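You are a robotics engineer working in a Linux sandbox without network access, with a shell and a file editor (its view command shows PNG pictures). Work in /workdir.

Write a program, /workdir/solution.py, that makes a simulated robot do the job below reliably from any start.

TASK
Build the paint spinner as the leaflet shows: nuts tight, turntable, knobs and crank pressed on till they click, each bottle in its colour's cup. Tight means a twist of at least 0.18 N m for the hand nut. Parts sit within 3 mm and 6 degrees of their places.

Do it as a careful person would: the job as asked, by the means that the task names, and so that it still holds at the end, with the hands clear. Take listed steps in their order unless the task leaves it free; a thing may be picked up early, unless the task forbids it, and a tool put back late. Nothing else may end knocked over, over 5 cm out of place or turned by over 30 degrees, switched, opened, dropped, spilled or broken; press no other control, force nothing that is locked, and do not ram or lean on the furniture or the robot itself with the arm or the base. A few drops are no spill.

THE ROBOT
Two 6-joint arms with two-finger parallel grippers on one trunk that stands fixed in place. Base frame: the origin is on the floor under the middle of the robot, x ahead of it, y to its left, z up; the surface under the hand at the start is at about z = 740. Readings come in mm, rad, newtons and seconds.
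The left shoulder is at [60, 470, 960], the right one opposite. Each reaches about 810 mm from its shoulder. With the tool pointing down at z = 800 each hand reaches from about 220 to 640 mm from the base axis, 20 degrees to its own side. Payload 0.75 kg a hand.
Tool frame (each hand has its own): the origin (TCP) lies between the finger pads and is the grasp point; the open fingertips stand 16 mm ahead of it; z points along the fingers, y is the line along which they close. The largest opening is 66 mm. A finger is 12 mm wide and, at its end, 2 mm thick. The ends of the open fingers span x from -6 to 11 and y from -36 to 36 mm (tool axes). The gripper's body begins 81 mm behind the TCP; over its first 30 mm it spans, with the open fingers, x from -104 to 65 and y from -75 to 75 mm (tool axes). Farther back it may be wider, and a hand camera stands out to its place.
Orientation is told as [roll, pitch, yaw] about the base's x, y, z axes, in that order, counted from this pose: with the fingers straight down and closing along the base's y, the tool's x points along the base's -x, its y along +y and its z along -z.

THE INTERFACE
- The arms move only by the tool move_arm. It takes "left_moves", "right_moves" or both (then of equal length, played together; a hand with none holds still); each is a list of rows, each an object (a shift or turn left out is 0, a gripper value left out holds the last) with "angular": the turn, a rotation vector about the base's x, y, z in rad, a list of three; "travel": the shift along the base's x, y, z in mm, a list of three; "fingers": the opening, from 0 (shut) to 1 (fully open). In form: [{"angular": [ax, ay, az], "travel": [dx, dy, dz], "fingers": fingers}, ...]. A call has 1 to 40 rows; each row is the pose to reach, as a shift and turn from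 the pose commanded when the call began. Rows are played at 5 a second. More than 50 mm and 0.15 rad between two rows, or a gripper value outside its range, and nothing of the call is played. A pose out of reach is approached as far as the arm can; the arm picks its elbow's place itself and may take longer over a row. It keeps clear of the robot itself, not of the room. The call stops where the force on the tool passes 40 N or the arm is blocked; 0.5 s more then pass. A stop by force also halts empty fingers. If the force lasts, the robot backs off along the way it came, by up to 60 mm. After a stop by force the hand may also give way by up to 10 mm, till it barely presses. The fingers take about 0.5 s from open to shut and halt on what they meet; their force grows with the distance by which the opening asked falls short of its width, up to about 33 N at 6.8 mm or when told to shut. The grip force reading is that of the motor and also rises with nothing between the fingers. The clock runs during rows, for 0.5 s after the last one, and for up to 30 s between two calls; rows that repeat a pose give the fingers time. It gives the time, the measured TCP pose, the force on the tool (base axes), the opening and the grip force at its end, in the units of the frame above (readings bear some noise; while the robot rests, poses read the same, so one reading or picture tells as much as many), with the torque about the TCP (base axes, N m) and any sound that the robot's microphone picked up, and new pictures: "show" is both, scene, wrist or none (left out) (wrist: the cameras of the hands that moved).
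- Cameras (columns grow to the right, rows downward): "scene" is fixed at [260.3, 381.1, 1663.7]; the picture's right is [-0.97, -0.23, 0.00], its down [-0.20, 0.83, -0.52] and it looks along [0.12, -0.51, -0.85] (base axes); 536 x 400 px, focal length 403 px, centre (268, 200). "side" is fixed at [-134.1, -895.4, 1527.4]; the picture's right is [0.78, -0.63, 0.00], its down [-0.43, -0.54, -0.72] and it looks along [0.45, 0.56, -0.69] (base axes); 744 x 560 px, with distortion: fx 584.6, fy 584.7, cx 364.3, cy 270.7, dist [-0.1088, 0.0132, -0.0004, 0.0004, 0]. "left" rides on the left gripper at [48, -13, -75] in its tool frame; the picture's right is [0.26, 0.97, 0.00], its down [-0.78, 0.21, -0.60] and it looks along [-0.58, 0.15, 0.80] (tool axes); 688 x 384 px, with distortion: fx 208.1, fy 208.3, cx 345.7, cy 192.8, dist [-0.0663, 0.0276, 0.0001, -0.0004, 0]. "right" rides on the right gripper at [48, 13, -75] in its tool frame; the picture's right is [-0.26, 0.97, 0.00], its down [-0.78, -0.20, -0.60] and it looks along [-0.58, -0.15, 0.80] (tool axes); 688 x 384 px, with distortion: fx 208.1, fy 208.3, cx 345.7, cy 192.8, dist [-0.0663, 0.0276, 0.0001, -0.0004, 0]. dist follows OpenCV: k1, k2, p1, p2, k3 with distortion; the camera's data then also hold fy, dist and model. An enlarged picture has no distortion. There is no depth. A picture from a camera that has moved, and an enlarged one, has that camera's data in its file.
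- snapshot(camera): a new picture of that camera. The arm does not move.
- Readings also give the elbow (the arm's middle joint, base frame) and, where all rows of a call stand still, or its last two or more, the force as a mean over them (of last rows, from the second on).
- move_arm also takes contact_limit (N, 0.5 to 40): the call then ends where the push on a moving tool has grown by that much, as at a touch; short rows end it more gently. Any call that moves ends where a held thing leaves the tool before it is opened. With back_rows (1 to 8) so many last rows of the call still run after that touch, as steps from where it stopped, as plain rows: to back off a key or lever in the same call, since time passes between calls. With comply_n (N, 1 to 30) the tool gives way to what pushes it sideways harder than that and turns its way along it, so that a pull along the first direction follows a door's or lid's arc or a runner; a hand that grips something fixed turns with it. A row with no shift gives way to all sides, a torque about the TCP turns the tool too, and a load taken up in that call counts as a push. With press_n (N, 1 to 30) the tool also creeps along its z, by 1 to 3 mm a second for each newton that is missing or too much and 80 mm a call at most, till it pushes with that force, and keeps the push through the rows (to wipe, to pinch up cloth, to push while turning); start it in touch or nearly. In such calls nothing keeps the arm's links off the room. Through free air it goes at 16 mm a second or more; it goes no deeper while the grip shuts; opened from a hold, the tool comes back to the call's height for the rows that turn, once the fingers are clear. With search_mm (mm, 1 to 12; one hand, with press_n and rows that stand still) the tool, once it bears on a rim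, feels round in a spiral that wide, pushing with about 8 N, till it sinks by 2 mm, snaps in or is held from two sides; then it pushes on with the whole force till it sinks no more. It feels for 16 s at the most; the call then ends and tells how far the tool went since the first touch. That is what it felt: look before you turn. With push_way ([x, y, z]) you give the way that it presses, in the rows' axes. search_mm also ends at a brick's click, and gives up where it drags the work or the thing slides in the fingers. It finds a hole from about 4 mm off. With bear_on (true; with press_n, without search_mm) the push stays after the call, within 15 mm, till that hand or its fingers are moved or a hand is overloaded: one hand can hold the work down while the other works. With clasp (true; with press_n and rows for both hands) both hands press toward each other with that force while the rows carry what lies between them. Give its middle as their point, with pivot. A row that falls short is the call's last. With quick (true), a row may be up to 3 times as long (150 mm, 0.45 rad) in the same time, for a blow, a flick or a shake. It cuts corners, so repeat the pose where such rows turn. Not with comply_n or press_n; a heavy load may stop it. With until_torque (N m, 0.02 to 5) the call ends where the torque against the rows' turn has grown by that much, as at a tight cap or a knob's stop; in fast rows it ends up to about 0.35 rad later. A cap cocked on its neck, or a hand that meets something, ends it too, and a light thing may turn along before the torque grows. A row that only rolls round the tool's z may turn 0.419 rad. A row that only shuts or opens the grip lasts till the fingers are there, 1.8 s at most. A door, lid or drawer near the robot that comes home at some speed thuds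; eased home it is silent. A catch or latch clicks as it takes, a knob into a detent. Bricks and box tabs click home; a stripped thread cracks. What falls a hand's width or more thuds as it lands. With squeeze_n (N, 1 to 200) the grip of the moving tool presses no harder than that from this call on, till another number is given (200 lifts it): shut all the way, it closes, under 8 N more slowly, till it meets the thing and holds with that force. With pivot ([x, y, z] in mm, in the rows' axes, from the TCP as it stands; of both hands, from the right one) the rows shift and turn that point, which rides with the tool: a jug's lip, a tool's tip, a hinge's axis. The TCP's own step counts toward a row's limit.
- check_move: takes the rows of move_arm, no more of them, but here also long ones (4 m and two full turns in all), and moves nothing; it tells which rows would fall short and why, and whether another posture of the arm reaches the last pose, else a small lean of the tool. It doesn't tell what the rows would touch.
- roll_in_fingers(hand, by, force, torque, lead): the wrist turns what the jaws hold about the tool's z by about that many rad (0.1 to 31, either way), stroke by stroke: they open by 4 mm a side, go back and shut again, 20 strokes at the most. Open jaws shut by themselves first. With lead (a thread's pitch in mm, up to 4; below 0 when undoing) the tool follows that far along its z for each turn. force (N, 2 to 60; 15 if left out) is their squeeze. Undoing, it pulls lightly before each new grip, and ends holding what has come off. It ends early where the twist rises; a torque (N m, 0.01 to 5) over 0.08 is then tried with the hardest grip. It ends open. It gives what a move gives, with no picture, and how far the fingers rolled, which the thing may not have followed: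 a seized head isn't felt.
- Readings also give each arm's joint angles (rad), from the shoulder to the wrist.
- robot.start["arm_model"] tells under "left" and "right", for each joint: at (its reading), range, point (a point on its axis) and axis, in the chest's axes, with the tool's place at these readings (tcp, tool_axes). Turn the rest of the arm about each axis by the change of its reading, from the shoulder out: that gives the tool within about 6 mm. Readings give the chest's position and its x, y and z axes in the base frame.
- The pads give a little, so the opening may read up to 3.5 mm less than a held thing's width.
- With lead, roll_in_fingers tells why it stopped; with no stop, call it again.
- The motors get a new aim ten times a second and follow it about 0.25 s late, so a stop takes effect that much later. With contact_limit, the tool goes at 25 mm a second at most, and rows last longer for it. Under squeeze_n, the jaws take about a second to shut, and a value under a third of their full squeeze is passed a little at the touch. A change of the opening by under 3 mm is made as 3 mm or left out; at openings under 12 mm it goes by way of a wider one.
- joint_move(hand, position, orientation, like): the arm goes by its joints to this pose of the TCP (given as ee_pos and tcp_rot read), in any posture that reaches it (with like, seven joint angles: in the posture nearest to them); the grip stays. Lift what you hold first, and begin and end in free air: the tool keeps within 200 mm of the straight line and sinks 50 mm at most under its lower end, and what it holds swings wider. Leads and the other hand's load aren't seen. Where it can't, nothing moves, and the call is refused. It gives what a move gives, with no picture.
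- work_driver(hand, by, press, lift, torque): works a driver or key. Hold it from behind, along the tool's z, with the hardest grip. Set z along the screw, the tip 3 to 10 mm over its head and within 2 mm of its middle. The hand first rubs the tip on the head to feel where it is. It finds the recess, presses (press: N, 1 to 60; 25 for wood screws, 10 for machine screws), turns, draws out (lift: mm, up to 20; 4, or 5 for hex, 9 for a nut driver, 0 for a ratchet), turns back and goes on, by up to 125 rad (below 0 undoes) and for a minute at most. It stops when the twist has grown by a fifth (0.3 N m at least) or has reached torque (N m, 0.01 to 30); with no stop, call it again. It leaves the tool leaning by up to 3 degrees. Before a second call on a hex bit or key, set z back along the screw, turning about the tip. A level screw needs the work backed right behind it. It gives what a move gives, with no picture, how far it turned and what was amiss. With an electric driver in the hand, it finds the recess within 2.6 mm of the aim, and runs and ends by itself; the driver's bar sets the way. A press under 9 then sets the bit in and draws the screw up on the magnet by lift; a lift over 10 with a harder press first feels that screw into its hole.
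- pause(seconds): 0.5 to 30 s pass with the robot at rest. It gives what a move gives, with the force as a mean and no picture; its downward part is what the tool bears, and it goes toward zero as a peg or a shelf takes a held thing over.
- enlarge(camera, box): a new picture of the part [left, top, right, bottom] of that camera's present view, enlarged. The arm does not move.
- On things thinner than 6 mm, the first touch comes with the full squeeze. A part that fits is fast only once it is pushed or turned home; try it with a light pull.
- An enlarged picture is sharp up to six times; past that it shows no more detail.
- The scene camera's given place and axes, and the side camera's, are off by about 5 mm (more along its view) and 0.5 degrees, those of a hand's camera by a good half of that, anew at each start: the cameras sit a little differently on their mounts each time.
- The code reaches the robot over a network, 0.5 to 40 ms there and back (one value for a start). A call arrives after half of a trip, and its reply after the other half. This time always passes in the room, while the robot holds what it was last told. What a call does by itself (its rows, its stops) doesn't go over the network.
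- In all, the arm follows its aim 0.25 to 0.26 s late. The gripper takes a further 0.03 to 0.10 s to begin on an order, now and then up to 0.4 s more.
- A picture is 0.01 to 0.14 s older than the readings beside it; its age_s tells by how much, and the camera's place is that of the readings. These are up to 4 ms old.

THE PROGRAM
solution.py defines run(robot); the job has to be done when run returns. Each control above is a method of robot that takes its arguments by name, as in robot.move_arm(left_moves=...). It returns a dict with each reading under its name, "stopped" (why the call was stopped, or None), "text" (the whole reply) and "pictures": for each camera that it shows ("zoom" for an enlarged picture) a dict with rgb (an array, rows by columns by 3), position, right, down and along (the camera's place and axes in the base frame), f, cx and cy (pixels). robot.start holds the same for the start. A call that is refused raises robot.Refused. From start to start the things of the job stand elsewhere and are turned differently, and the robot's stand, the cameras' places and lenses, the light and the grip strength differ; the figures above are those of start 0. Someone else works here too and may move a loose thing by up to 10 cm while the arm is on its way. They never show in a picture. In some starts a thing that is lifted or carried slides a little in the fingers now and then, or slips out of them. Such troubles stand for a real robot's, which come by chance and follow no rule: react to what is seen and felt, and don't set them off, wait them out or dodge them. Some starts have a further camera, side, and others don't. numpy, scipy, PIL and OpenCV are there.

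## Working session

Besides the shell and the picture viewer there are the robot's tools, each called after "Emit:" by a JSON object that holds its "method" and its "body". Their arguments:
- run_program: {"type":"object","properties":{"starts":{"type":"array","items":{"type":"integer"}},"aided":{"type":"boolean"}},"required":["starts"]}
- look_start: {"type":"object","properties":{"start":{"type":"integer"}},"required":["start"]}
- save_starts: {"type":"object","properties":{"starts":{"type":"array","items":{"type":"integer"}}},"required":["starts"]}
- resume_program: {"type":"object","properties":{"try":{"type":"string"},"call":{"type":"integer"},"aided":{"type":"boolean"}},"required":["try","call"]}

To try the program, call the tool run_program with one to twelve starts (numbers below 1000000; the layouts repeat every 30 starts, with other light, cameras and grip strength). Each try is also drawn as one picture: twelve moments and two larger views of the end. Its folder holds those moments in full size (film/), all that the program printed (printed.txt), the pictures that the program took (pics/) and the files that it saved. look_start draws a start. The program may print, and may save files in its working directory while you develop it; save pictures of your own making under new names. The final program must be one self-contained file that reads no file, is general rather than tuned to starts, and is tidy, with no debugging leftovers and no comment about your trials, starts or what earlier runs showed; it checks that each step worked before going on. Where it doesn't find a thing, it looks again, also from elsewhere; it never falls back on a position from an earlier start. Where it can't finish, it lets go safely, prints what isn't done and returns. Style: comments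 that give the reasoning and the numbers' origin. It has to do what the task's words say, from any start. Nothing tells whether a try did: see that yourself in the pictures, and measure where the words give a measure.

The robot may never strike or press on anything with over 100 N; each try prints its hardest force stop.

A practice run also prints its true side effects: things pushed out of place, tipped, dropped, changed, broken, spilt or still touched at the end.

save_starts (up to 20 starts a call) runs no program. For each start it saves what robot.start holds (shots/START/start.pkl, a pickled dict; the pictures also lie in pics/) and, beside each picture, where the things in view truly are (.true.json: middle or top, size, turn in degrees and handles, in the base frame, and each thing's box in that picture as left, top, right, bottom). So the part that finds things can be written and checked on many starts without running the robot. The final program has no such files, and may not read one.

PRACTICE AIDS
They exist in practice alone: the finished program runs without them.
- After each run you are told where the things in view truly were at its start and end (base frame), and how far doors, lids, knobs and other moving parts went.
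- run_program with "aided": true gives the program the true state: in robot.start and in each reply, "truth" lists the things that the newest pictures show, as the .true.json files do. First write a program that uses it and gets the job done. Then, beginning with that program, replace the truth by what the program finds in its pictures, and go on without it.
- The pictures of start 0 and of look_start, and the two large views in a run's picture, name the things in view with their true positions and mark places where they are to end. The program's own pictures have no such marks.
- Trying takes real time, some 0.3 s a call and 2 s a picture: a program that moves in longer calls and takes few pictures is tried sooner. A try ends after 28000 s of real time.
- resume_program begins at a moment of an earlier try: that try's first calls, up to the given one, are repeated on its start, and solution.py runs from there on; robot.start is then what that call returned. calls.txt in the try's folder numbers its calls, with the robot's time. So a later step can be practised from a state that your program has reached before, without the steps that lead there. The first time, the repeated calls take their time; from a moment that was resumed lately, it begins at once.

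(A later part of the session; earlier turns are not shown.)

```bash
cd /workdir && sed -n 270,520p src/l_job.py
```

```text
                if count > 5:
                    middle, half = np.radians(5 * (first + (count - 1) / 2)), min(np.radians(5 * (count - 1) / 2), 2.3)
                    worth = half / (1 + cost + np.roll(ring, -first)[:count].mean() / 2)
                    options.append((worth, arm, hold, middle + half, middle - half))
        if not options:
            raise Failure("no hand can turn the nut")
        return max(options, key=lambda option: option[0])[1:]

    def grip_nut(self, arm, goal, squeeze):
        """Shuts the fingers on a nut on its post. They come by the same approach from above each
        time, so that the joints' friction doesn't let the hand wander."""
        for _ in range(3):
            arm.approach(raised(goal, 16), 10 * UPWARD, within=1.5, tries=2)
            arm.move(goal, 5)
            if max(aside(arm.tool, goal), (arm.tool - goal)[2, 3]) < 4:
                break
        arm.ease()
        arm.fingers(0, squeeze)
        if abs(arm.width - GRIPS["nut"].width + 0.5) > 2:
            raise Mishap("wasn't between the fingers")

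    def run_down(self, arm, path):
        """A light stroke, till the nut resists. Returns the share of it that was made."""
        if arm.follow(path, learn=False, until_torque=0.12):
            return 1.0
        return np.linalg.norm(np.array(path) - arm.q, axis=1).argmin() / len(path)

    def wrench(self, arm, turned_by, axis):
        """A short, hard stroke in steps that each add no more twist than is missing. Returns the twist reached."""
        angle, twists = 0.0, [0.0] * 5
        while angle < LAST_STROKE and np.mean(twists[-5:]) < HARDEST:
            more = np.clip(HARDEST + 0.08 - twists[-1], 0.02, 0.3) / STIFFNESS[5]
            arm.send([arm.command + turned_by(angle + more) - turned_by(angle)] * 2)
            angle += more
            twists.append(arm.twist_about(axis))
        note("wrench", angle, np.array(twists))
        return np.convolve(twists, np.ones(5) / 5).max()        # one reading alone is off by up to 0.1 N m

    def tighten(self, nut, step):
        """Screws a nut down in long, light strokes till it is snug, then in short, hard ones."""
        arm, hold, start, end = self.stroke_for(nut, self.base.M @ shift(*step.seat))
        note("strokes", arm.side, np.degrees(tilt_of(hold @ pose(DOWN))), hold[:3, 3], start, end)
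        opening, place, turned, snug = opening_for("nut"), np.array(step.seat), 0.0, False
        proof, lift = 0, 1.5 * (hold[2, 2] < -0.99)      # upright fingers come nearest to the bridge
        thread = lambda a: pose(rz(a), (0, 0, a * NUT_PITCH / 2 / np.pi))
        tool = lambda a: raised(self.base.M @ pose(rz(a), place), lift + max(NUT_RUN - thread(turned)[2, 3], 0) / 2) @ hold
        self.travel(self.use(arm), raised(tool(start), 30), opening)
        self.see_host(arm, self.base, nut.middle)
        self.see([arm.look(nut.middle, 55)], nut, belief((0.004, 0.004, 0.3), (2, 2, 0.5)))
        place[:2] = nut.local[:2, 3]
        for _ in range(int(2 * np.pi * (NUT_RUN + 4) / NUT_PITCH / (start - end)) + 30):
            first = min((start + end + LAST_STROKE) / 2, start) if snug else start
            arm.swing_to(arm.joints_for(raised(tool(first), 26)))
            self.see_base(arm.look())
            try:
                self.grip_nut(arm, tool(first), 33 if snug else 8)
                frame = arm.tool @ inv(hold)
                note("gripped", (arm.tool - tool(first))[:3, 3], arm.width)
                turned_by = lambda a: arm.joints_for(frame @ thread(-a) @ hold)
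                if snug:
                    twist = self.wrench(arm, turned_by, frame[:3, 3])
                    snug = twist > 0.1
                else:
                    share = self.run_down(arm, [turned_by(a) for a in np.linspace(0, start - end, int((start - end) / 0.12) + 2)])
                    turned, twist, snug = turned + share * (start - end), 0, share < 1
                    lift = min(lift + (arm.force[2] > TOUCH - 1), 3.5)        # the fingertips scrape on the bridge
                    note("stroke", turned, arm.twist_about(frame[:3, 3]), arm.width, (arm.tool @ inv(hold) - frame)[:3, 3], arm.force)
            except Mishap as mishap:
                note("mishap", mishap)
                twist, start = 0, start - 0.05 * (start - end > 0.7)        # farther from the end of the arm's range
            if twist:
                arm.send([arm.command - arm.lead_for(twist=-twist)] * 2)
            arm.fingers(opening)
            arm.move(raised(arm.tool, 26), 8)
            proof += int(twist >= TIGHT) + int(twist >= HARDEST)
            if proof >= 3:              # two strokes at least have found it tight
                nut.local = shift(*place)
                self.see_base(arm.look())
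                return
        raise Failure("the nut doesn't get tight")

    def route(self, step, part, *without):
        """The first move on a part's way to its seat, were these other parts not there."""
        room, seats = self.room(part, *without), seats_for(step, self.fitted[step.host].M, self.base.M)
        askew = part.shape.size < 45 and 0.1 < tilt_of(part.M) < 1.45       # only the table makes it truly level

        def seat_cost(arm, G):
            worry = sum(2 * ramp(np.linalg.norm(G[:, 2, :3] - move.hold[2, :3], axis=1), 0.8, 0.2)
                        for move in self.misfits if move.arm is arm)
            return seat_costs(arm, room, step, seats, G).min(1) + worry

        return plan(self.arms, part, room, self.usable, seat_cost, 2 * DETOUR * askew, self.missed)

    def shove(self, part):
        """Pushes a lying part along its axis with shut fingertips, to where it has more room beside it."""
        heights, axis, X = self.room(part).heights, unit(part.M[:3, 2] * (1, 1, 0)), part.points
        free = distance_to((heights != min(heights[cells(part.middle)], MAT)) | (distance_to(self.usable) > 80))
        for way in sorted((axis, -axis), key=lambda way: -free[cells(X + SHOVE * way)].min()):
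            behind = part.middle + way * (((X - part.middle) @ way).min() - 14)     # room for the fingers' slope
            arm, tool, cost = self.handiest(self.room(), behind - 3 * UPWARD, TIP, 0, way)
            if cost < np.inf and free[cells(X + SHOVE * way)].min() > free[cells(X)].min():
                note("shove", part.kind, way, tool[:3, 3])
                self.travel(self.use(arm), raised(tool, 35), 0)
                arm.approach(raised(tool, 22), 10 * UPWARD, within=1.0, tries=2)
                for goal in (tool, offset(tool, (SHOVE + 8) * way)):
                    arm.move(goal, 4)
                return arm.move(raised(arm.tool, 35), 8)
        raise Mishap("is out of reach")

    def make_way(self, step, part):
        """Puts another loose part aside, the smallest that opens a way for this one; else shoves this one."""
        loose = [other for other in self.parts if other.carrier is None and other is not part]
        for other in sorted(loose, key=lambda other: other.shape.size):
            if way := self.route(step, part, other):
                self.locate(other)
                needed = [other.points] + [apply(M, part.shape.points) for M in (part.M, way.stop) if M is not None]
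                elsewhere = self.usable & (distance_to(np.any([footprint(X) for X in needed], axis=0)) > 20)
                if move := plan(self.arms, other, self.room(other), elsewhere, lambda arm, G: np.zeros(len(G)), np.inf):
                    note("make way", other.kind, move.arm.side, move.stop[:3, 3])
                    self.take(move.arm, other, move.hold)
                    return self.set_down(move.arm, [move.stop])
        if tilt_of(part.M) < 1 or part.kind in NOT_ROUND:
            raise Mishap("is out of reach")
        self.shove(part)

    def fetch(self, step, part):
        """Gets a part into a hand in a hold that suits its seat, by way of stops if need be."""
        self.empty_hands()
        for _ in range(5):
            self.locate(part)
            move = self.route(step, part)
            if not move:
                self.make_way(step, part)
                continue
            note("plan", step.kind, move.cost, move.arm.side, np.degrees(tilt_of(part.M)), np.degrees(tilt_of(move.hold @ pose(DOWN))),
                 move.hold[:3, 3], move.stop if move.stop is None else move.stop[:3, 3])
            self.missed.append(part.M @ move.hold)
            self.take(move.arm, part, move.hold)
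            self.missed.pop()
            if move.stop is None:
                return self.misfits.append(move)        # as it will have been, should the part be fetched again
            self.set_down(move.arm, [move.stop])
        raise Mishap("was put down again and again")

    def back_off(self):
        """Notes what has fallen out of a hand, and takes the hands and their loads clear of the work."""
        for arm in self.arms:
            part = arm.load
            if part and arm.lost_load():
                arm.load = None
                part.put(raised(part.M, MAT - part.M[2, 3]), None)
            if arm.tool[2, 3] < PLATE + 130:
                if not arm.load:
                    arm.fingers(arm.width + 6)
                arm.move(offset(arm.tool, (20 if arm.load else 35) * way_out(arm.tool)), 6)

    def empty_hands(self):
        """Puts any load down on a free spot, or where it lay on the table."""
        for arm in self.arms:
            if arm.load:
                self.set_down(arm, [arm.load.rest] + stops_for(arm.load, arm.load.rest, self.room(), self.usable))

    def recover(self, regrip):
        """Takes stock after a mishap. A part that is still held stays so, unless regrip."""
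        self.back_off()
        arm = next((arm for arm in self.arms if arm.load), self.nearer_arm(self.base.middle))
        if arm.load:
            try:
                self.check_load(arm)
            except Mishap:
                regrip = True
            if regrip:
                self.empty_hands()
        try:
            self.find_base_again(self.use(arm))
        except Mishap:
            if not arm.load:            # a large load can hide the base
                raise

    def persist(self, kind, action):
        """Tries an action on a part till it ends without a mishap; a hold gets two tries at most."""
        regrip = True
        for attempt in range(10):
            try:
                if attempt:
                    self.recover(regrip)
                return action()
            except Mishap as mishap:
                note("mishap", mishap)
                failure, regrip = Failure(f"the {kind}: {mishap}"), isinstance(mishap, BadHold) or not regrip
        raise failure

    def choose(self, step):
        """The nearest loose part for this step. One that the survey missed is looked for now."""
        seat = apply(self.fitted[step.host].M, step.seat)
        loose = [part for part in self.parts if part.kind == step.kind and part.carrier is None]
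        if loose:
            return min(loose, key=lambda part: np.linalg.norm(part.middle - seat))
        part = Part(step.kind, self.base.M @ shift(x=300))
        self.locate(part)
        self.heights[(distance_to(footprint(part.points)) < 25) & (self.heights > PEG_TOP)] = MAT
        self.parts.append(part)
        return part

    def carry_out(self, step):
        part, last = self.choose(step), None
        self.missed, self.misfits = [], []

        def fit_part():
            nonlocal last
            if part.carrier is None:
                self.fetch(step, part)
            if part.carrier is not self.base:
                last = part.carrier, inv(part.local), self.clicks()
                self.insert(part.carrier, step)
            self.bring_home(part, step, *last)

        self.persist(step.kind, fit_part)
        self.fitted[step.kind] = part
        if step.kind == "nut":
            self.persist(step.kind, lambda: self.tighten(part, step))

    def steps(self):
        """The leaflet's steps. It leaves the bottles' order free: the hand doesn't have to reach over one."""
        reach = lambda step: min(np.linalg.norm(apply(self.base.M, step.seat) - shoulder) for shoulder in SHOULDER.values())
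        return STEPS[:-len(CUPS)] + sorted(STEPS[-len(CUPS):], key=reach, reverse=True)

    def withdraw(self):
        """Leaves the hands empty and clear of the work."""
        self.back_off()
        self.empty_hands()
        self.park(*self.arms)


def run(robot):
    job, to_do = Job(robot), list(STEPS)
    try:
        job.survey()
        job.draw_base_near()
        to_do = job.steps()
        while to_do:
            job.carry_out(to_do[0])
            to_do.pop(0)
        print("The paint spinner is built.")
    except (Failure, Mishap, robot.Refused) as trouble:
        print(f"Stopped: {trouble}. Not done: {', '.join(step.kind for step in to_do)}.")
    for _ in range(3):
        try:
            return job.withdraw()
        except (Mishap, robot.Refused) as trouble:
            print(f"The hands aren't clear yet: {trouble}.")
```

```bash
cd /workdir && cat src/k_hands.py
```

```text
# ---------------------------------------------------------------------------------------------
# Taking parts, setting them down and bringing them to their seats.
# ---------------------------------------------------------------------------------------------

def way_out(tool):
    """The direction in which the open fingers slide off a part: as near to upward as their pads allow."""
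    return unit(UPWARD - tool[:3, 1] * tool[2, 1])


MESHING = ("double gear", "spindle")
OVER = {"bridge": 9.5, "guard": 18}     # these first pass loosely over the spindle, so much higher up
PLATE_RIM = box_points((-154, -84, 0), (154, 84, 1), 40)[::2]


class Builder(Bench):
    def __init__(self, robot):
        super().__init__(robot)
        self.taken_from = self.taken_with = None        # the poses of the last part and of the tool that lifted it

    def grasp(self, arm, part, hold):
        """Shuts the fingers on a part."""
        grip, opening = GRIPS[part.kind], opening_for(part.kind)
        out = way_out(part.M @ hold)
        self.travel(self.use(arm), offset(part.M @ hold, 35 * out), opening)
        before = part.M
        view = arm.look(part.middle, 1.1 * part.shape.size + 35)
        prior = resting_belief(0.005, 1.5) if part.shape.size < 80 else resting_belief(0.03)
        if self.see([view], part, prior, resting_belief(0.05, 5), 14) < GOOD_FIT:
            raise Mishap("isn't where it was")
        if part.kind not in NOT_ROUND:              # a round part's turn about its axis doesn't matter
            hold = pose(rz(-heading((inv(before) @ part.M)[:3, 0]))) @ hold
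        goal = part.M @ hold
        arm.approach(offset(goal, 22 * out), 10 * out, within=1.0, tries=2)
        short = lambda: (arm.tool - goal)[:3, 3] @ out
        arm.move(goal, 5)
        if short() > 2 and arm.force[2] < 5:
            arm.move(goal, 5)
        if short() > 5:
            raise Mishap("blocked the fingers")
        arm.fingers(0, grip.squeeze)
        if abs(arm.width - grip.width + 1) > 3:
            arm.fingers(opening)
            raise Mishap("wasn't between the fingers")
        arm.load = part
        part.put(part.M, arm)
        if part.kind == "guard":                    # the pads have turned its wall square to them
            site, across = shift(*hold[:3, 3]), -np.sign(hold[2, 1]) * hold[:3, 1]
            normal = unit(unit(across * (1, 1, 0)) - np.tan(np.radians(grip.slope)) * UPWARD)
            part.local = part.local @ site @ pose(swing(normal, across)) @ inv(site)

    def take(self, arm, part, hold):
        """Picks a part up and measures how it sits in the hand."""
        self.grasp(arm, part, hold)
        self.taken_from, self.taken_with = part.M, arm.tool
        if not footprint(self.base.points)[cells(part.middle)]:
            part.rest = part.M
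        arm.move(raised(arm.tool, 8), 4)
        arm.move(raised(arm.tool, 22), 10)
        self.check_load(arm)

    def check_load(self, arm):
        """Measures how the load sits in the hand."""
        part, tool = arm.load, arm.tool
        view = arm.look(part.middle, 1.1 * part.shape.size + 20)
        pads = tool[:3, :3], apply(tool, (0, 0, 8)) - part.M[:3, 3]
        prior = belief(0.006 if part.shape.size < 45 else 0.03, (2.5, 1.5, 2), *pads)
        swung = [tool @ shift(z=9) @ pose(ry(a)) @ shift(z=-9) @ part.local for a in (-0.9, -0.6, -0.3, 0.3, 0.6, 0.9)]
        slid = [raised(part.M, -far) for far in (7, 14, 21)]
        if self.see([view], part, prior, belief((0.1, 0.25, 0.1), (4, 1.5, 5), *pads), 0, FAIR_FIT, swung + slid) < FAIR_FIT:
            raise Mishap("can't be seen in the hand")
        if GRIPS[part.kind].radius:                 # by convention, a wall is held on the part's +y
            part.local = part.local @ pose(rz(heading(inv(part.local)[:3, 3]) - np.pi / 2))
        if part.kind == "grip":
            self.check_ends(view, part)

    def let_go(self, arm, carrier):
        """Opens the hand wide where there is room, and draws it off: it wanders by some mm as it
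        rises, and a finger that brushed the part would take it along."""
        part, room, opening = arm.load, self.room(), opening_for(arm.load.kind)
        arm.load = None
        part.put(part.M, carrier)
        roomy = [more for more in (5, 10) if room.clearance(arm.tool[None], hand_points(opening + more))[0] > 1]
        arm.fingers(opening if GRIPS[part.kind].radius else opening + max(roomy, default=0))
        clear = offset(arm.tool, 25 * way_out(arm.tool))
        arm.move(clear, 8)
        if gap(arm.tool, clear)[0] > 8:
            arm.move(clear, 8)

    def sink(self, arm, goal, past=3.0):
        """Lowers the hand toward a pose in short stretches, which the soft joints turn into a push
        of 15 N at the most. Returns how far above the pose it is held up."""
        height = arm.tool[2, 3] - goal[2, 3]
        for _ in range(20):
            before, aim = height, max(height - 7, -past)
            arm.move(raised(goal, aim), 3.5)
            height = arm.tool[2, 3] - goal[2, 3]
            if height < 1 - past or (arm.force[2] >= TOUCH and height > min(aim + 2, before - 1)):
                break
        return height

    def set_down(self, arm, stops):
        """Puts the load down in the handiest of these poses. If it sits too badly in the hand for
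        any, the hand goes back to where it took it."""
        part, room = arm.load, self.room()
        tools = np.concatenate([alike(part.kind, M) for M in stops]) @ inv(part.local)
        cost = effort(arm, room, raised(tools, 2), opening_for(part.kind))
        if cost.min() == np.inf:
            cost = effort(arm, room, raised(tools, 8), opening_for(part.kind), 20)
        goal = tools[cost.argmin()] if cost.min() < np.inf else self.taken_with
        self.travel(arm, raised(goal, 25))
        self.sink(arm, goal, 6 if part.kind != "dish" else 0)
        self.let_go(arm, None)

    def sight_pose(self, arm, goal, X):
        """The nearest pose to one above the goal from which the camera sees the place X, and a
        good part of the base, past the fingers and their load."""
        marks = np.r_[X + np.r_[14 * SPINS[::4, :3, 0], [(0, 0, -12)]], apply(self.base.M, PLATE_RIM)]
        offsets = [np.r_[far * rz(a)[:2, 0], up] for far in (0, 20, 35, 50, 70, 90, 115) for up in (0, 20, 45)
                   for a in (np.radians(range(0, 360, 30)) if far else [0])]
        poses = np.array([offset(goal, d) for d in sorted(offsets, key=np.linalg.norm)])
        good = within_range(arm.joints_for(poses))
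        good &= self.room().clearance(raised(poses, -4), self.moving_points(arm)) > 3
        fingers = finger_shape(arm.width)
        near = [(part.shape, part.M) for part in self.things(arm.load)
                if part.carrier is self.base and np.linalg.norm(part.middle - X) < 130]
        best = []
        for M in poses[good]:
            camera = M @ arm.mount
            eye, seen = camera[:3, 3], apply(inv(camera), marks)
            rays, far = unit(marks - eye), np.linalg.norm(marks - eye, axis=1)
            shown = (abs(seen[:, :2]) < seen[:, 2:] * (1.2, 0.75)).all(1)
            for shape, N in [(fingers, M), (arm.load.shape, M @ arm.load.local)] + near:
                shown &= shape.hit(apply(inv(N), eye), rays @ N[:3, :3]) > far - 22
            best.append((shown[:7].mean() + min(shown[7:].mean(), 0.25), M))
            if best[-1][0] >= 1.25:
                break
        return max(best, key=lambda b: b[0], default=(0, raised(goal, 45)))[1]

    def assembly(self):
        """The base and the parts on it that show best as one shape, and what may hide them."""
        kinds = ("bridge", "guard") if "bridge" in self.fitted else ("spindle",)
        riders = [self.fitted[kind] for kind in kinds if kind in self.fitted]
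        others = [(part.shape, part.M) for part in self.things(self.base, *riders)
                  if np.linalg.norm(part.middle - self.base.middle) < 300]
        return Group([(BASE, np.eye(4))] + [(part.shape, part.local) for part in riders]), others

    def see_base(self, view, guesses=None):
        """Measures the base anew: it is light, and slides at every sideways push."""
        whole, others = self.assembly()
        found = []
        for (turn, place, rounds), guess in product(((0.03, 6, (6,)), (0.1, 15, COARSE), (0.2, 40, (60, 40) + COARSE)),
                                                    guesses or [self.base.M]):
            prior, level = belief((0.006, 0.006, turn), (place, place, 1.5)), pose(rz(heading(guess[:3, 0])), (*guess[:2, 3], PLATE))
            M = sharpen([view], whole, fit([view], whole, level, prior, rounds, others)[0], prior, others)
            found.append((merit_of([view], whole, M, others, 0.15) - turn / 4, M))      # a wider search has to fit better
            if found[-1][0] > 0.7:
                break
        merit, M = max(found, key=lambda f: f[0])
        if merit < FAIR_FIT:
            raise Mishap("lost sight of the base")
        self.base.put(M, None)
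        return merit

    def find_base_again(self, arm):
        """Looks for the base from high up, to 120 mm and 35 degrees from where it was."""
        self.look_from_above(arm, self.base.middle, 400)
        view = arm.look(self.base.middle, 560)
        small = view.shrunk(int(np.ceil(view.scale(self.base.middle) / 0.25)))
        tried = [slide_into_place(small, self.assembly()[0], self.base.M @ pose(rz(a)), 120) for a in np.linspace(-0.6, 0.6, 13)]
        self.see_base(view, [self.base.M] + best_of(tried, 3))

    def see_rider(self, view, part):
        """Measures a part on the base. It can only turn there, so any shift is that of the base."""
        local, turn = part.local, (0.004, 0.004, 0.2 if part.kind == "crank" else 0.004)
        self.see([view], part, belief(turn, (1, 1, 0.7)), belief(turn, (3, 3, 0.7)), least=FAIR_FIT)
        seen = part.M
        part.local = local @ pose(rz(heading((inv(local) @ part.local)[:3, 0])))
        self.base.put(offset(self.base.M, (seen - part.M)[:3, 3]), None)

    def see_host(self, arm, host, X):
        """Measures the base and, most exactly near the place X, the part that takes the next one."""
        views = [arm.look(), arm.look(X, 70)]
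        self.see_base(views[0])
        if host is self.base:
            prior = belief((0.003, 0.003, 0.004), (1.2, 1.2, 0.8))
            host.put(fit(views, FITTINGS, host.M, prior, (4, 4, 3, 2), self.in_front(host))[0], None)
        else:
            self.see_rider(views[1], host)
        return views

    def meshing(self, arm, step, seat):
        """The seat, turned by under half a tooth so that the teeth fall between those of its mate."""
        mate = self.fitted["crank gear" if step.kind == "double gear" else "double gear"]
        self.see([arm.look(mate.middle, 125)], mate, belief((0.004, 0.004, 0.1), (0.4, 0.4, 0.4)))
        turn_of = lambda M: heading((inv(self.base.M) @ M)[:3, 0])
        wanted = np.pi / 10 - 3 * (turn_of(mate.M) - np.pi)
        return seat @ pose(rz(wrap(wanted - turn_of(seat), 2 * np.pi / arm.load.shape.tooth_count)))

    def holding(self, arm, M):
        """Measures the load, and returns the tool's pose that holds it in the pose M."""
        self.check_load(arm)
        tool = M @ inv(arm.load.local)
        slid = (inv(arm.load.local) - inv(self.taken_from) @ self.taken_with)[2] @ (0, 0, 9, 1)     # the pads, up the part
        if slid > 7 or gap(forward(arm.side, arm.joints_for(tool) + arm.offset), tool)[0] > 3:
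            raise BadHold("sits badly in the hand")
        return tool

    def bring_over(self, arm, step):
        """Takes the load to just above where it enters, by sight. Returns the tool's pose at the seat."""
        part, host = arm.load, self.fitted[step.host]
        seats = lambda: seats_for(step, host.M, self.base.M)
        costs = seat_costs(arm, self.room(), step, seats(), inv(part.local)[None])[0]
        if costs.min() == np.inf:
            costs = seat_costs(arm, self.room(), step._replace(spare=0), seats(), raised(inv(part.local), 4)[None])[0]
        if costs.min() == np.inf:
            raise BadHold("sits badly in the hand")
        seat = seats()[0][costs.argmin()]
        clear = step.entry + OVER.get(step.kind, 0) + 3 - (seat[2, 3] - apply(host.M, step.seat)[2])
        X = apply(host.M, step.seat) + (0, 0, step.entry)
        if step.kind in OVER:
            X = apply(self.base.M, (SPINDLE_X, PIN_Y, 60))
        self.travel(arm, self.sight_pose(arm, raised(seat @ inv(part.local), clear + 8), X))
        self.see_host(arm, host, X)
        seat = seats()[0][costs.argmin()]
        if step.kind in MESHING:
            seat = self.meshing(arm, step, seat)
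        self.travel(arm, self.holding(arm, raised(seat, clear + 12)))
        above = self.holding(arm, raised(seat, clear))
        arm.approach(above, 10 * UPWARD)
        if aside(arm.tool, above) > 6:
            raise Mishap("doesn't get over its seat")
        return raised(above, -clear)
```

```bash
cd /workdir && cat src/i_plan.py; sed -n 1,149p src/c_parts.py
```

```text
# ---------------------------------------------------------------------------------------------
# Planning: how to hold a part so that the hand can reach, and has room, both where the part is
# and where it goes. A part that is too far away or lies badly is set down on the way.
# ---------------------------------------------------------------------------------------------

class Grip(NamedTuple):
    width: float            # between the pads
    heights: tuple          # where on the part the pads may sit
    floor: float            # how low on it the fingertips may go while it stands
    squeeze: float          # N
    leans: int = 90         # how far the hand may lean from the part's axis, in degrees
    radius: float = 0.0     # for a wall: how far from the axis it is,
    slope: float = 0.0      # and how far it leans outward, in degrees
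    slack: float = 6.0      # the gap at each pad while the hand is open


GRIPS = {
    "crank gear": Grip(18.6, (38,), 12, 25, 60), "double gear": Grip(19.7, (27.5,), 22.2, 30, 60),
    "spindle": Grip(15.9, (42,), 23.5, 25, 120), "spacer": Grip(18, (24, 17, 9), 2, 20, 150),
    "bridge": Grip(46.2, (2.9,), -5, 33, 40, slack=4.5), "nut": Grip(25.2, (10.5,), 2, 25, 60),
    "turntable": Grip(16.8, (12.5,), 4.5, 30, 60), "knob": Grip(26, (13.5,), 6, 30, 100),
    "crank": Grip(21.1, (9.5,), 1.5, 30, 60), "grip": Grip(15.7, (16, 21, 10), 2, 30, 150, slack=5),
    "guard": Grip(3.2, (34,), -99, 33, 50, 71.9, 9.5), "dish": Grip(0.6, (10.5,), -99, 7, 30, 50.8, 45, 4.2),
    **{colour + " bottle": Grip(23.8, (34, 41, 18), 2, 10, 160) for colour in CUPS},
}
LIFT = 60.0         # a hand has to be able to rise this far from where it works
RESERVE = np.array([0.1, 0.15, 0.25, 0.2, 0.15, 0.3])        # rad: what each joint may need for a part that sits 4 degrees askew
DETOUR = 2.5        # the cost of setting a part down on the way: that of a lean of 55 degrees


def opening_for(kind):
    return GRIPS[kind].width + 2 * GRIPS[kind].slack


@cache
def holds(kind):
    """The tool's poses in the part's frame, and how much worse each is than a straight, deep hold.
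    The hand leans about the line along which it closes, so that both pads lie flat on the part."""
    grip, found = GRIPS[kind], []
    depths = (12,) if kind == "dish" else (3,) if grip.radius else (3, 10, 12.5, 14.3)
    turns = (0, 180) if grip.radius or kind in NOT_ROUND else (0,)
    # Each site: how far along the part, how high, the floor there, the hand's turn, and a cost.
    sites = [(0, height, grip.floor, turn, 0.1 * k) for k, height in enumerate(grip.heights) for turn in turns]
    if kind == "bridge":            # anywhere between the collar and the crank's hole
        sites += [(along, *site[1:4], (along / 50) ** 2) for along in (30, -20, 50) for site in sites]
    if kind == "crank":             # above its arm, the hub can be held from any side
        sites += [(0, 13, 9.3, turn, 1) for turn in range(30, 360, 30)]
    # Leaning the other way by over 20 degrees, the camera would be too low to see over a wall.
    leans = np.radians(range(-grip.leans, (20 if grip.radius else grip.leans) + 1, 10))
    for (along, height, floor, turn, cost), lean in product(sites, leans):
        height += 3 * (kind == "guard" and lean < -0.8)         # else the inner finger would lie on the rim
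        least = TIP - (height - floor - 7 * abs(np.sin(lean))) / np.cos(lean) if abs(lean) < 1.3 else 0
        for depth in {max(least, depth) for depth in depths}:
            if depth < TIP - 1.4:
                R = rx(-np.radians(grip.slope)) @ rz(np.radians(turn)) @ ry(-lean) @ DOWN
                found.append((pose(R, (along, grip.radius, height)) @ shift(-1, 0, -depth),
                              cost + min((lean / 0.6) ** 2, 2 + abs(lean)) + 0.3 * (depth / 12.5) ** 6))
    if kind == "guard":             # a hand that slants more than the wall reaches farther; shutting, it tips the guard up
        site = shift(0, grip.radius, grip.heights[0])
        found += [(site @ pose(rx(-more)) @ inv(site) @ G @ shift(z=-5 * more), cost + 10 + 20 * more)
                  for G, cost in found if abs(G[2, 0]) < 0.4 for more in (0.25, 0.4, 0.55, 0.7)]
    return np.array([G for G, _ in found]), np.array([cost for _, cost in found])


def alike(kind, M):
    """The poses in which a part looks the same as in M; the first has its y level."""
    if kind in NOT_ROUND:
        return M[None]
    return M @ pose(rz(np.arctan2(-M[2, 1], -M[2, 0]))) @ SPINS


def effort(arm, room, poses, opening, lift=LIFT):
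    """How awkward each of an array of tool poses is: infinite if out of reach or in something."""
    flat = poses.reshape(-1, 4, 4)
    q, risen = arm.joints_for(flat), arm.joints_for(raised(flat, lift))
    good = within_range(q) & within_range(risen)
    clear = np.where(good, 0.0, -1.0)
    for points in (hand_points(opening)[::17], hand_points(opening)):       # a few points rule most poses out
        for some in np.array_split(np.flatnonzero(clear >= 0), good.sum() // 150 + 1):
            clear[some] = room.clearance(flat[some], points)
    reserve = (np.minimum(np.minimum(q, risen) - JOINT_LOW, JOINT_HIGH - np.maximum(q, risen)) / RESERVE).min(1)
    cost = (0.4 * ramp(q[:, 2], 0.8, 0.46) + 0.12 * q[:, 3] ** 2 + ramp(q[:, 4], 0.6, 0.2) + 0.03 * q[:, 5] ** 2
            + 4 * ramp(reserve, 1, 0) ** 2 + 1.5 * ramp(clear, 5, 0) ** 2 + 0.3 * ramp(clear, 12, 4))
    return np.where(clear >= 0, cost, np.inf).reshape(poses.shape[:-2])


def with_spare(cost, steps):
    """The costs for a hand that also has to be able to turn so many of SPINS' steps each way."""
    return np.max([np.roll(cost, k, -1) for k in range(-steps, steps + 1)], axis=0)


def free_spots(room, usable, kind, shoulders, count, band=(370, 550)):
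    """Flat, bare places for a part, with room round them and within a band of distances from these shoulders."""
    radius = SHAPES[kind].size / 2 * (0.9 if GRIPS[kind].radius else 1) + 5
    X = MAP_PLACES
    heights = np.where((room.heights == PEG_TOP) & (kind == "guard"), MAT, room.heights)    # it may stand on a peg
    overhang = radius - 28 if GRIPS[kind].radius else 0         # a wide, flat foot may jut out over a mat's edge
    flat = np.maximum(*(np.minimum(distance_to((heights > floor) | ~usable), distance_to(heights != floor) + overhang)
                        for floor in (TABLE, MAT)))
    worth = np.minimum(distance_to(room.heights > PEG_TOP) - radius, 70) + np.minimum(distance_to(room.heights > MAT), radius + 15)
    for shoulder in shoulders:
        reach = np.linalg.norm(X - shoulder[:2], axis=-1)
        outside = abs(reach - np.clip(reach, *band))
        worth -= outside * 90 / np.ptp(band) + (outside / 20) ** 2
    worth[flat < radius] = -np.inf
    spots = []
    while len(spots) < count and worth.max() > -np.inf:
        cell = np.unravel_index(worth.argmax(), MAP_SIZE)
        spots.append(np.r_[X[cell], heights[cell]])
        worth[np.linalg.norm(X - X[cell], axis=-1) < 50] = -np.inf
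    return spots


def stops_for(part, M, room, usable):
    """Poses in which a part can be set down on its way."""
    kind, stops = part.kind, []
    if kind == "bridge" and tilt_of(M) < 0.12:                      # back on its rails, turned end for end
        stops.append(M @ pose(rz(np.pi)))
    wishes = [(SHOULDER.values(), 3)] + [([shoulder], 2) for shoulder in SHOULDER.values()]
    for shoulder in SHOULDER.values():      # a hand that is stretched out flat can only come a little nearer
        reach = np.linalg.norm((part.middle - shoulder)[:2])
        if 660 < reach < 850:
            wishes += [([shoulder], 2, (reach - nearer - 20, reach - nearer)) for nearer in (45, 90)]
    for wish in wishes:
        for k, spot in enumerate(free_spots(room, usable, kind, *wish)):
            stops += [resting(kind, 0, yaw, spot) for yaw in np.radians(range(0, 360, 30 if kind in NOT_ROUND else 360))]
            if tilt_of(M) > 1 and 90 in RESTS[kind] and k == 0:
                stops += [resting(kind, 90, yaw, spot) for yaw in np.radians(range(0, 360, 45))]
    return stops


class Move(NamedTuple):
    cost: float             # of the whole way to the seat
    arm: Arm
    hold: np.ndarray        # the tool in the frame of the part as it lies
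    stop: np.ndarray        # where the part is set down; None for its seat


def plan(arms, part, room, usable, seat_cost, surcharge, avoid=()):
    """The first move of the cheapest way for a part to its seat, or None. seat_cost(arm, holds) tells what
    each hold costs there, surcharge is added to a way with no stop, and avoid lists tool poses that failed."""
    kind, opening = part.kind, opening_for(part.kind)
    G, own = holds(kind)
    X = part.points
    lowest = X[X[:, 2] < X[:, 2].min() + 1]
    floor = np.median(np.minimum(room.heights[cells(lowest)], MAT))     # surer than the part's height in a picture
    M = raised(part.M, max(floor - X[:, 2].min(), 0) + (kind == "bridge") * 1.5)
    tools = alike(kind, M)[None] @ G[:, None]
    worry = sum(3 * ramp(np.linalg.norm(tools[..., :3, :3] - N[:3, :3], axis=(-2, -1)), 1.0, 0.3) for N in avoid)
    here = np.array([effort(arm, room, tools, opening) + worry for arm in arms])
    leave = here.min(2) + own                                           # for each arm and hold
    arrive = np.array([seat_cost(arm, G) for arm in arms])
    options = [(leave + arrive + surcharge, None)]
    if options[0][0].min() > DETOUR + 1:
        stops = stops_for(part, M, room, usable)
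        there = np.array([[effort(arm, room, alike(kind, N)[None] @ G[:, None], opening).min(1) for arm in arms]
                          for N in stops]).reshape(len(stops), len(arms), len(G))
        onward = (there + own + arrive).min((1, 2))                     # from each stop to the seat
        second = np.array([(there + own + cost).min((1, 2)) + DETOUR + rest for cost, rest in zip(there, onward)])
        options += [(leave + cost + DETOUR + rest, N)
                    for N, cost, rest in zip(stops, there, np.minimum(onward, second.min(0, initial=np.inf)))]
    cost, stop = min(options, key=lambda option: option[0].min())
    if cost.min() == np.inf:
        return None
    k, hold = np.unravel_index(cost.argmin(), cost.shape)
    return Move(cost.min(), arms[k], inv(M) @ tools[hold, here[k, hold].argmin()], stop)


# ---------------------------------------------------------------------------------------------
# The leaflet's steps.
# ---------------------------------------------------------------------------------------------

class Step(NamedTuple):
    kind: str
    host: str               # the part that it goes on
    seat: tuple             # its foot's place on the host
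    entry: float            # how far above the seat it first has to fit
    free: float             # below this height nothing but a crooked hold or a gear's teeth can hold it up
    spare: int = 0          # how many of SPINS' steps the hand has to be able to turn there, each way


SPACER_TOP, BRIDGE_TOP = 33.9, 39.7
THREAD_END = 37.0           # the posts have a small step there
STEPS = [
    Step("crank gear", "base", (CRANK_X, PIN_Y, 0), PIN_TOP, 20),
    Step("double gear", "base", (DOUBLE_X, PIN_Y, 0), PIN_TOP, 20, 1),
    Step("spindle", "base", (SPINDLE_X, PIN_Y, 0), PIN_TOP, 20, 1),
    *(Step("spacer", "base", (x, PIN_Y, 0), POST_TOP, THREAD_END - 3) for x in (-POST_X, POST_X)),
    Step("bridge", "base", (0, PIN_Y, SPACER_TOP), POST_TOP - SPACER_TOP, 1.5),
    *(Step("nut", "base", (x, PIN_Y, BRIDGE_TOP), POST_TOP - BRIDGE_TOP, 10.5, 1) for x in (-POST_X, POST_X)),
    Step("guard", "bridge", (SPINDLE_X, 0, 5.8), 6.2, 3),
    Step("turntable", "spindle", (0, 0, 54), 9.8, 5.5),
    Step("dish", "turntable", (0, 0, 4.1), 16.6, 12),
    Step("knob", "turntable", (0, 0, 5.5), 15.2, 9),
    Step("crank", "crank gear", (0, 0, 50.7), 9.3, 5),
    Step("grip", "crank", (THROW, 0, 9.3), 11.7, 6.5),
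    *(Step(colour + " bottle", "base", (*CUPS[colour], 0.5), CUP_TOP - 0.5, 4.5) for colour in CUPS),
]
# The finger under the dish's rim can't go down into the guard: the dish is let go on the hub, this
# far above its seat and with the held side (its +y) tipped up.
DISH_RELEASE = shift(z=9) @ pose(rx(np.radians(12)))


def seats_for(step, host, base):
    """The poses in which the hand may leave a part on its host, and a cost for each."""
    seat = pose(base[:3, :3], apply(host, step.seat))
    if step.kind == "bridge":
        return seat[None], np.zeros(1)
    if step.kind == "crank":        # it turns freely, but the leaflet shows it pointing along the base
        return seat @ SPINS, 2 * abs(wrap(np.arange(len(SPINS)) * SPIN))
    return seat @ SPINS @ (DISH_RELEASE if step.kind == "dish" else np.eye(4)), np.zeros(len(SPINS))


def seat_costs(arm, room, step, seats, G):
    """For each hold and each of the seat's poses."""
    poses, extra = seats
    tools = poses[None] @ G[:, None]
    flat = ramp(np.arccos(np.clip(-tools[..., 2, 2], -1, 1)), 0.9, 1.05)      # a level view tells the seat's distance poorly
    return with_spare(effort(arm, room, tools, opening_for(step.kind)), step.spare) + extra + 5 * flat


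# ---------------------------------------------------------------------------------------------
# The kit. Sizes (mm) and colours were measured in the hand cameras' pictures. A part's frame has
# its origin in the middle of its foot and z along its axis.
# ---------------------------------------------------------------------------------------------

TABLE, MAT, PLATE = 740.0, 746.0, 749.0     # heights of the table, the parts' mats and the base's top
WOOD = np.array([160, 135, 98], np.float32)     # the table's colour, by which the cameras are balanced
HUES = {        # hue and its half width in degrees, least saturation
    "red": (358, 12, 0.34), "orange": (24, 7, 0.56), "yellow": (49, 8, 0.52), "green": (125, 22, 0.3),
    "teal": (175, 14, 0.3), "blue": (215, 15, 0.36), "purple": (268, 16, 0.26), "pink": (340, 11, 0.22),
}


def ramp(x, zero, one):
    return np.clip((x - zero) / (one - zero), 0, 1)


def colour_match(name, h, s, v):
    band = lambda middle, half: ramp(abs(wrap(h - middle, 360)), half + 6, half - 2)
    if name in HUES:
        middle, half, least = HUES[name]
        return band(middle, half) * ramp(s, least - 0.06, least + 0.06) * ramp(v, 0.05, 0.1)
    blueness = s * np.cos(np.radians(h - 218))
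    if name == "plate":
        return ramp(v, 0.68, 0.6) * ramp(v, 0.15, 0.2) * ramp(blueness, -0.06, 0) * ramp(s, 0.35, 0.25)
    if name == "white":
        return ramp(s, 0.32, 0.26) * ramp(v + 0.12 * band(45, 22), 0.5, 0.58)
    if name == "black":
        return np.maximum(ramp(v, 0.48, 0.38) * ramp(s, 0.15, 0.1), ramp(v, 0.19, 0.14) * ramp(s, 0.4, 0.3))
    if name == "wood":
        return band(36, 5) * ramp(s, 0.22, 0.28) * ramp(s, 0.58, 0.52) * ramp(v, 0.15, 0.22)
    if name == "mat":
        return band(12, 16) * ramp(s, 0.09, 0.13) * ramp(s, 0.32, 0.26) * ramp(v, 0.12, 0.18) * ramp(v, 0.62, 0.55)
    return 0 * h


PIN_Y = 10.1                                    # the pins and posts stand in a row along the base's x
CRANK_X, DOUBLE_X, SPINDLE_X, POST_X = 75.3, 15.1, -45.1, 137.5
PIN_TOP, POST_TOP, CUP_TOP = 28.2, 54.5, 17.5
THROW = 29.4                                    # from the crank's hub to its pin
CUPS = {"red": (48.2, -63), "yellow": (90.3, -63), "blue": (132.4, -63)}
WHEEL = [(41.6, 3.1), (45, 2.1), (47.3, 0.82)]      # the flanks of the 30-tooth wheels
PINION = [(11.6, 2.16), (15, 2.29), (17.5, 0.84)]   # and of the 10-tooth pinions


def rod(r, z0, z1, bevel):
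    return [(r, z0), (r, z1 - bevel), (r - bevel, z1), (0, z1)]


def fittings(shape):
    """Adds what stands on the base's plate."""
    for x in (CRANK_X, DOUBLE_X, SPINDLE_X):
        shape.lathe(rod(3, 0, PIN_TOP, 1.6), "steel", (x, PIN_Y), skip=(0, 1))
    for x in (-POST_X, POST_X):
        shape.lathe(rod(3, 0, POST_TOP, 1.3), "steel", (x, PIN_Y), skip=(0, 1))
    for colour, place in CUPS.items():
        shape.lathe([(15.8, 0), (15.8, CUP_TOP), (12.6, CUP_TOP), (12.6, 0)], colour, place, skip=(3,))
    return shape


def bridge_shape():
    shape = Shape().block((-150, -23.1, 0), (150, 23.1, 5.8), "green")
    shape.lathe([(12.55, 5.8), (12.55, 12), (8.1, 12), (8.1, 7)], "green", (SPINDLE_X, 0), skip=(3,))
    for x, r in ((CRANK_X, 10.15), (-POST_X, 3.1), (POST_X, 3.1)):
        shape.lathe([(r + 1, 5.82), (r, 5.82), (r, 5.5)], "green", (x, 0), skip=(0, 2))
    return shape


def nut_shape():
    shape = Shape().teeth(12, [(12, 3.08), (12.8, 0.3)], 4.4, 14.2, "black")
    shape.lathe([(12.3, 4.4), (12.3, 13.9)], "black", skip=(0, 1)).lathe([(0, 0), (8, 0), (8, 4.4)], "black", skip=(1, 2))
    return shape.lathe([(5, 14.9), (3.25, 14.9), (3.25, 12)], "black", skip=(0, 2))


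def bottle_shape(colour):
    return (Shape().lathe([(0, 0), (11, 0), (11.9, 1), (11.9, 46), (7.6, 51.7)], colour, skip=(4,))
            .lathe([(7.6, 51.7), (7.6, 61), (4, 61), (1.9, 75), (0, 75)], "white"))


BASE, FITTINGS = fittings(Shape().sheet(154.7, 84.8, "plate")), fittings(Shape())
SHAPES = {
    "base": BASE,
    "crank gear": Shape().teeth(30, WHEEL, 2.2, 10, "red")
    .lathe([(9.3, 10), (9.3, 50.6), (8.7, 51.2)] + rod(6, 51.2, 60, 0.8), "red"),
    "double gear": Shape().teeth(30, WHEEL, 13.5, 21.2, "yellow")
    .lathe([(9.85, 21.2), (9.85, 32.7), (3.2, 32.7), (3.2, 21.2)], "yellow", skip=(3,))
    .lathe([(0, 0), (11.5, 0), (11.5, 13.5)], "yellow", skip=(1, 2)),
    "spindle": Shape().teeth(10, PINION, 11.9, 21.8, "blue").lathe([(0, 0), (10.4, 0), (10.4, 11.9)], "blue", skip=(2,))
    .lathe([(7.95, 21.8), (7.95, 52.9), (7.35, 53.5)] + rod(5.4, 53.5, 63.8, 0.8), "blue"),
    "spacer": Shape().lathe([(3.4, 0), (8.6, 0), (9, 0.5), (9, 33.3), (8.6, 33.8), (3.4, 33.8), (3.4, 0)], "white", skip=(2, 3)),
    "bridge": bridge_shape(),
    "nut": nut_shape(),
    "guard": Shape().lathe([(13.6, 0), (67.6, 0), (75.1, 44), (71.9, 44), (65.2, 3), (13.6, 3), (13.6, 0)], "teal"),
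    "turntable": Shape().lathe([(0, 0), (38, 0), (38, 3), (8.75, 3), (8, 20.7), (0, 20.7)], "purple"),
    "dish": Shape().lathe([(9.5, 0.3), (40.9, 0), (54.3, 14), (40.7, 0.6), (9.5, 0.3)], "white", skip=(1,)),
    "knob": Shape().lathe([(0, 0), (18.05, 0), (18.05, 2), (13, 2), (13, 20.6), (12.05, 22.55), (0, 22.55)], "pink"),
    "crank": Shape().lathe([(0, 0)] + rod(10.55, 0, 16.6, 1), "orange").block((8, -7.55, 0), (35.9, 7.55, 8.3), "orange")
    .lathe(rod(4, 8.3, 21, 0.6), "orange", (THROW, 0)),
    "grip": Shape().lathe([(4.6, 8), (4.6, 0), (6.9, 0), (7.85, 1), (7.85, 25.4), (6.8, 27.4), (0, 27.4)], "black", skip=(0,)),
    **{colour + " bottle": bottle_shape(colour) for colour in CUPS},
}


# The ways in which each part can rest, as turns from upright about its y (or x) in degrees: the
# faces of its convex hull that have its centre of mass above them.
RESTS = {
    "crank gear": [0], "double gear": [0], "spindle": [0, 105], "spacer": [0, 90], "bridge": [0, (18, 0), (-18, 0)],
    "nut": [0, 35], "guard": [0], "turntable": [0], "dish": [0], "knob": [0, 104], "crank": [0, (90, 0), (-90, 0)],
    "grip": [0, 90], **{colour + " bottle": [0, 90] for colour in CUPS},
}
NOT_ROUND = ("bridge", "crank")
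KIT = list(RESTS) + ["spacer", "nut"]


def resting(kind, rest, yaw, place):
    """The pose of a part that rests so, with its middle over the place."""
    shape = SHAPES[kind]
    about_x, about_y = np.radians(rest if isinstance(rest, tuple) else (0, rest))
    R = rz(yaw) @ ry(about_y) @ rx(about_x)
    return pose(R, place - np.r_[(R @ shape.middle)[:2], (shape.points @ R[2]).min()])


# A finger's sections, from its silhouettes in the other hand's camera: z, least and greatest x,
# and how far it reaches outward from its pad. Then the rest of the hand, as boxes.
TIP = 16.0
SPLAY = 0.1         # the inner faces part by so much a side for each mm from the tip
FINGER = np.array([(TIP, -6, 8, 2.5), (6, -7, 11, 6.5), (-14, -14, 15, 15.5), (-34, -22, 20, 23.5),
                   (-49, -28, 28, 26), (-70, -21, 21, 27)])
HAND_BOXES = [((-35, -78, -97), (25, 78, -71)), ((40, -24, -90), (65, 24, -69)), ((-42, -28, -132), (20, 28, -71)),
              ((-118, -28, -125), (-85, 28, -93)), ((-85, -28, -130), (-42, 28, -103)), ((-42, -42, -230), (42, 42, -143))]


def finger_points(opening, heights):
    """Points round both fingers at these values of the tool's z."""
    low, high, thick = (np.interp(-np.asarray(heights), -FINGER[:, 0], FINGER[:, k]) for k in (1, 2, 3))
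    inner = SPLAY * (TIP - np.asarray(heights))
    ring = [np.c_[low + (high - low) * along, opening / 2 + inner + (thick - inner) * out, heights]
            for along in (0, 0.33, 0.67, 1) for out in (0, 0.5, 1) if along in (0, 1) or out != 0.5]
    return np.concatenate(ring), np.concatenate(ring) * (1, -1, 1)


def finger_shape(opening):
    shape = Shape()
    for (z1, *_), (z0, low, high, thick) in zip(FINGER[:-1], FINGER[1:]):
        inner, outer = opening / 2 + SPLAY * (TIP - z1), opening / 2 + thick
        shape.block((low, inner, z0), (high, outer, z1), "black").block((low, -outer, z0), (high, -inner, z1), "black")
    return shape
```

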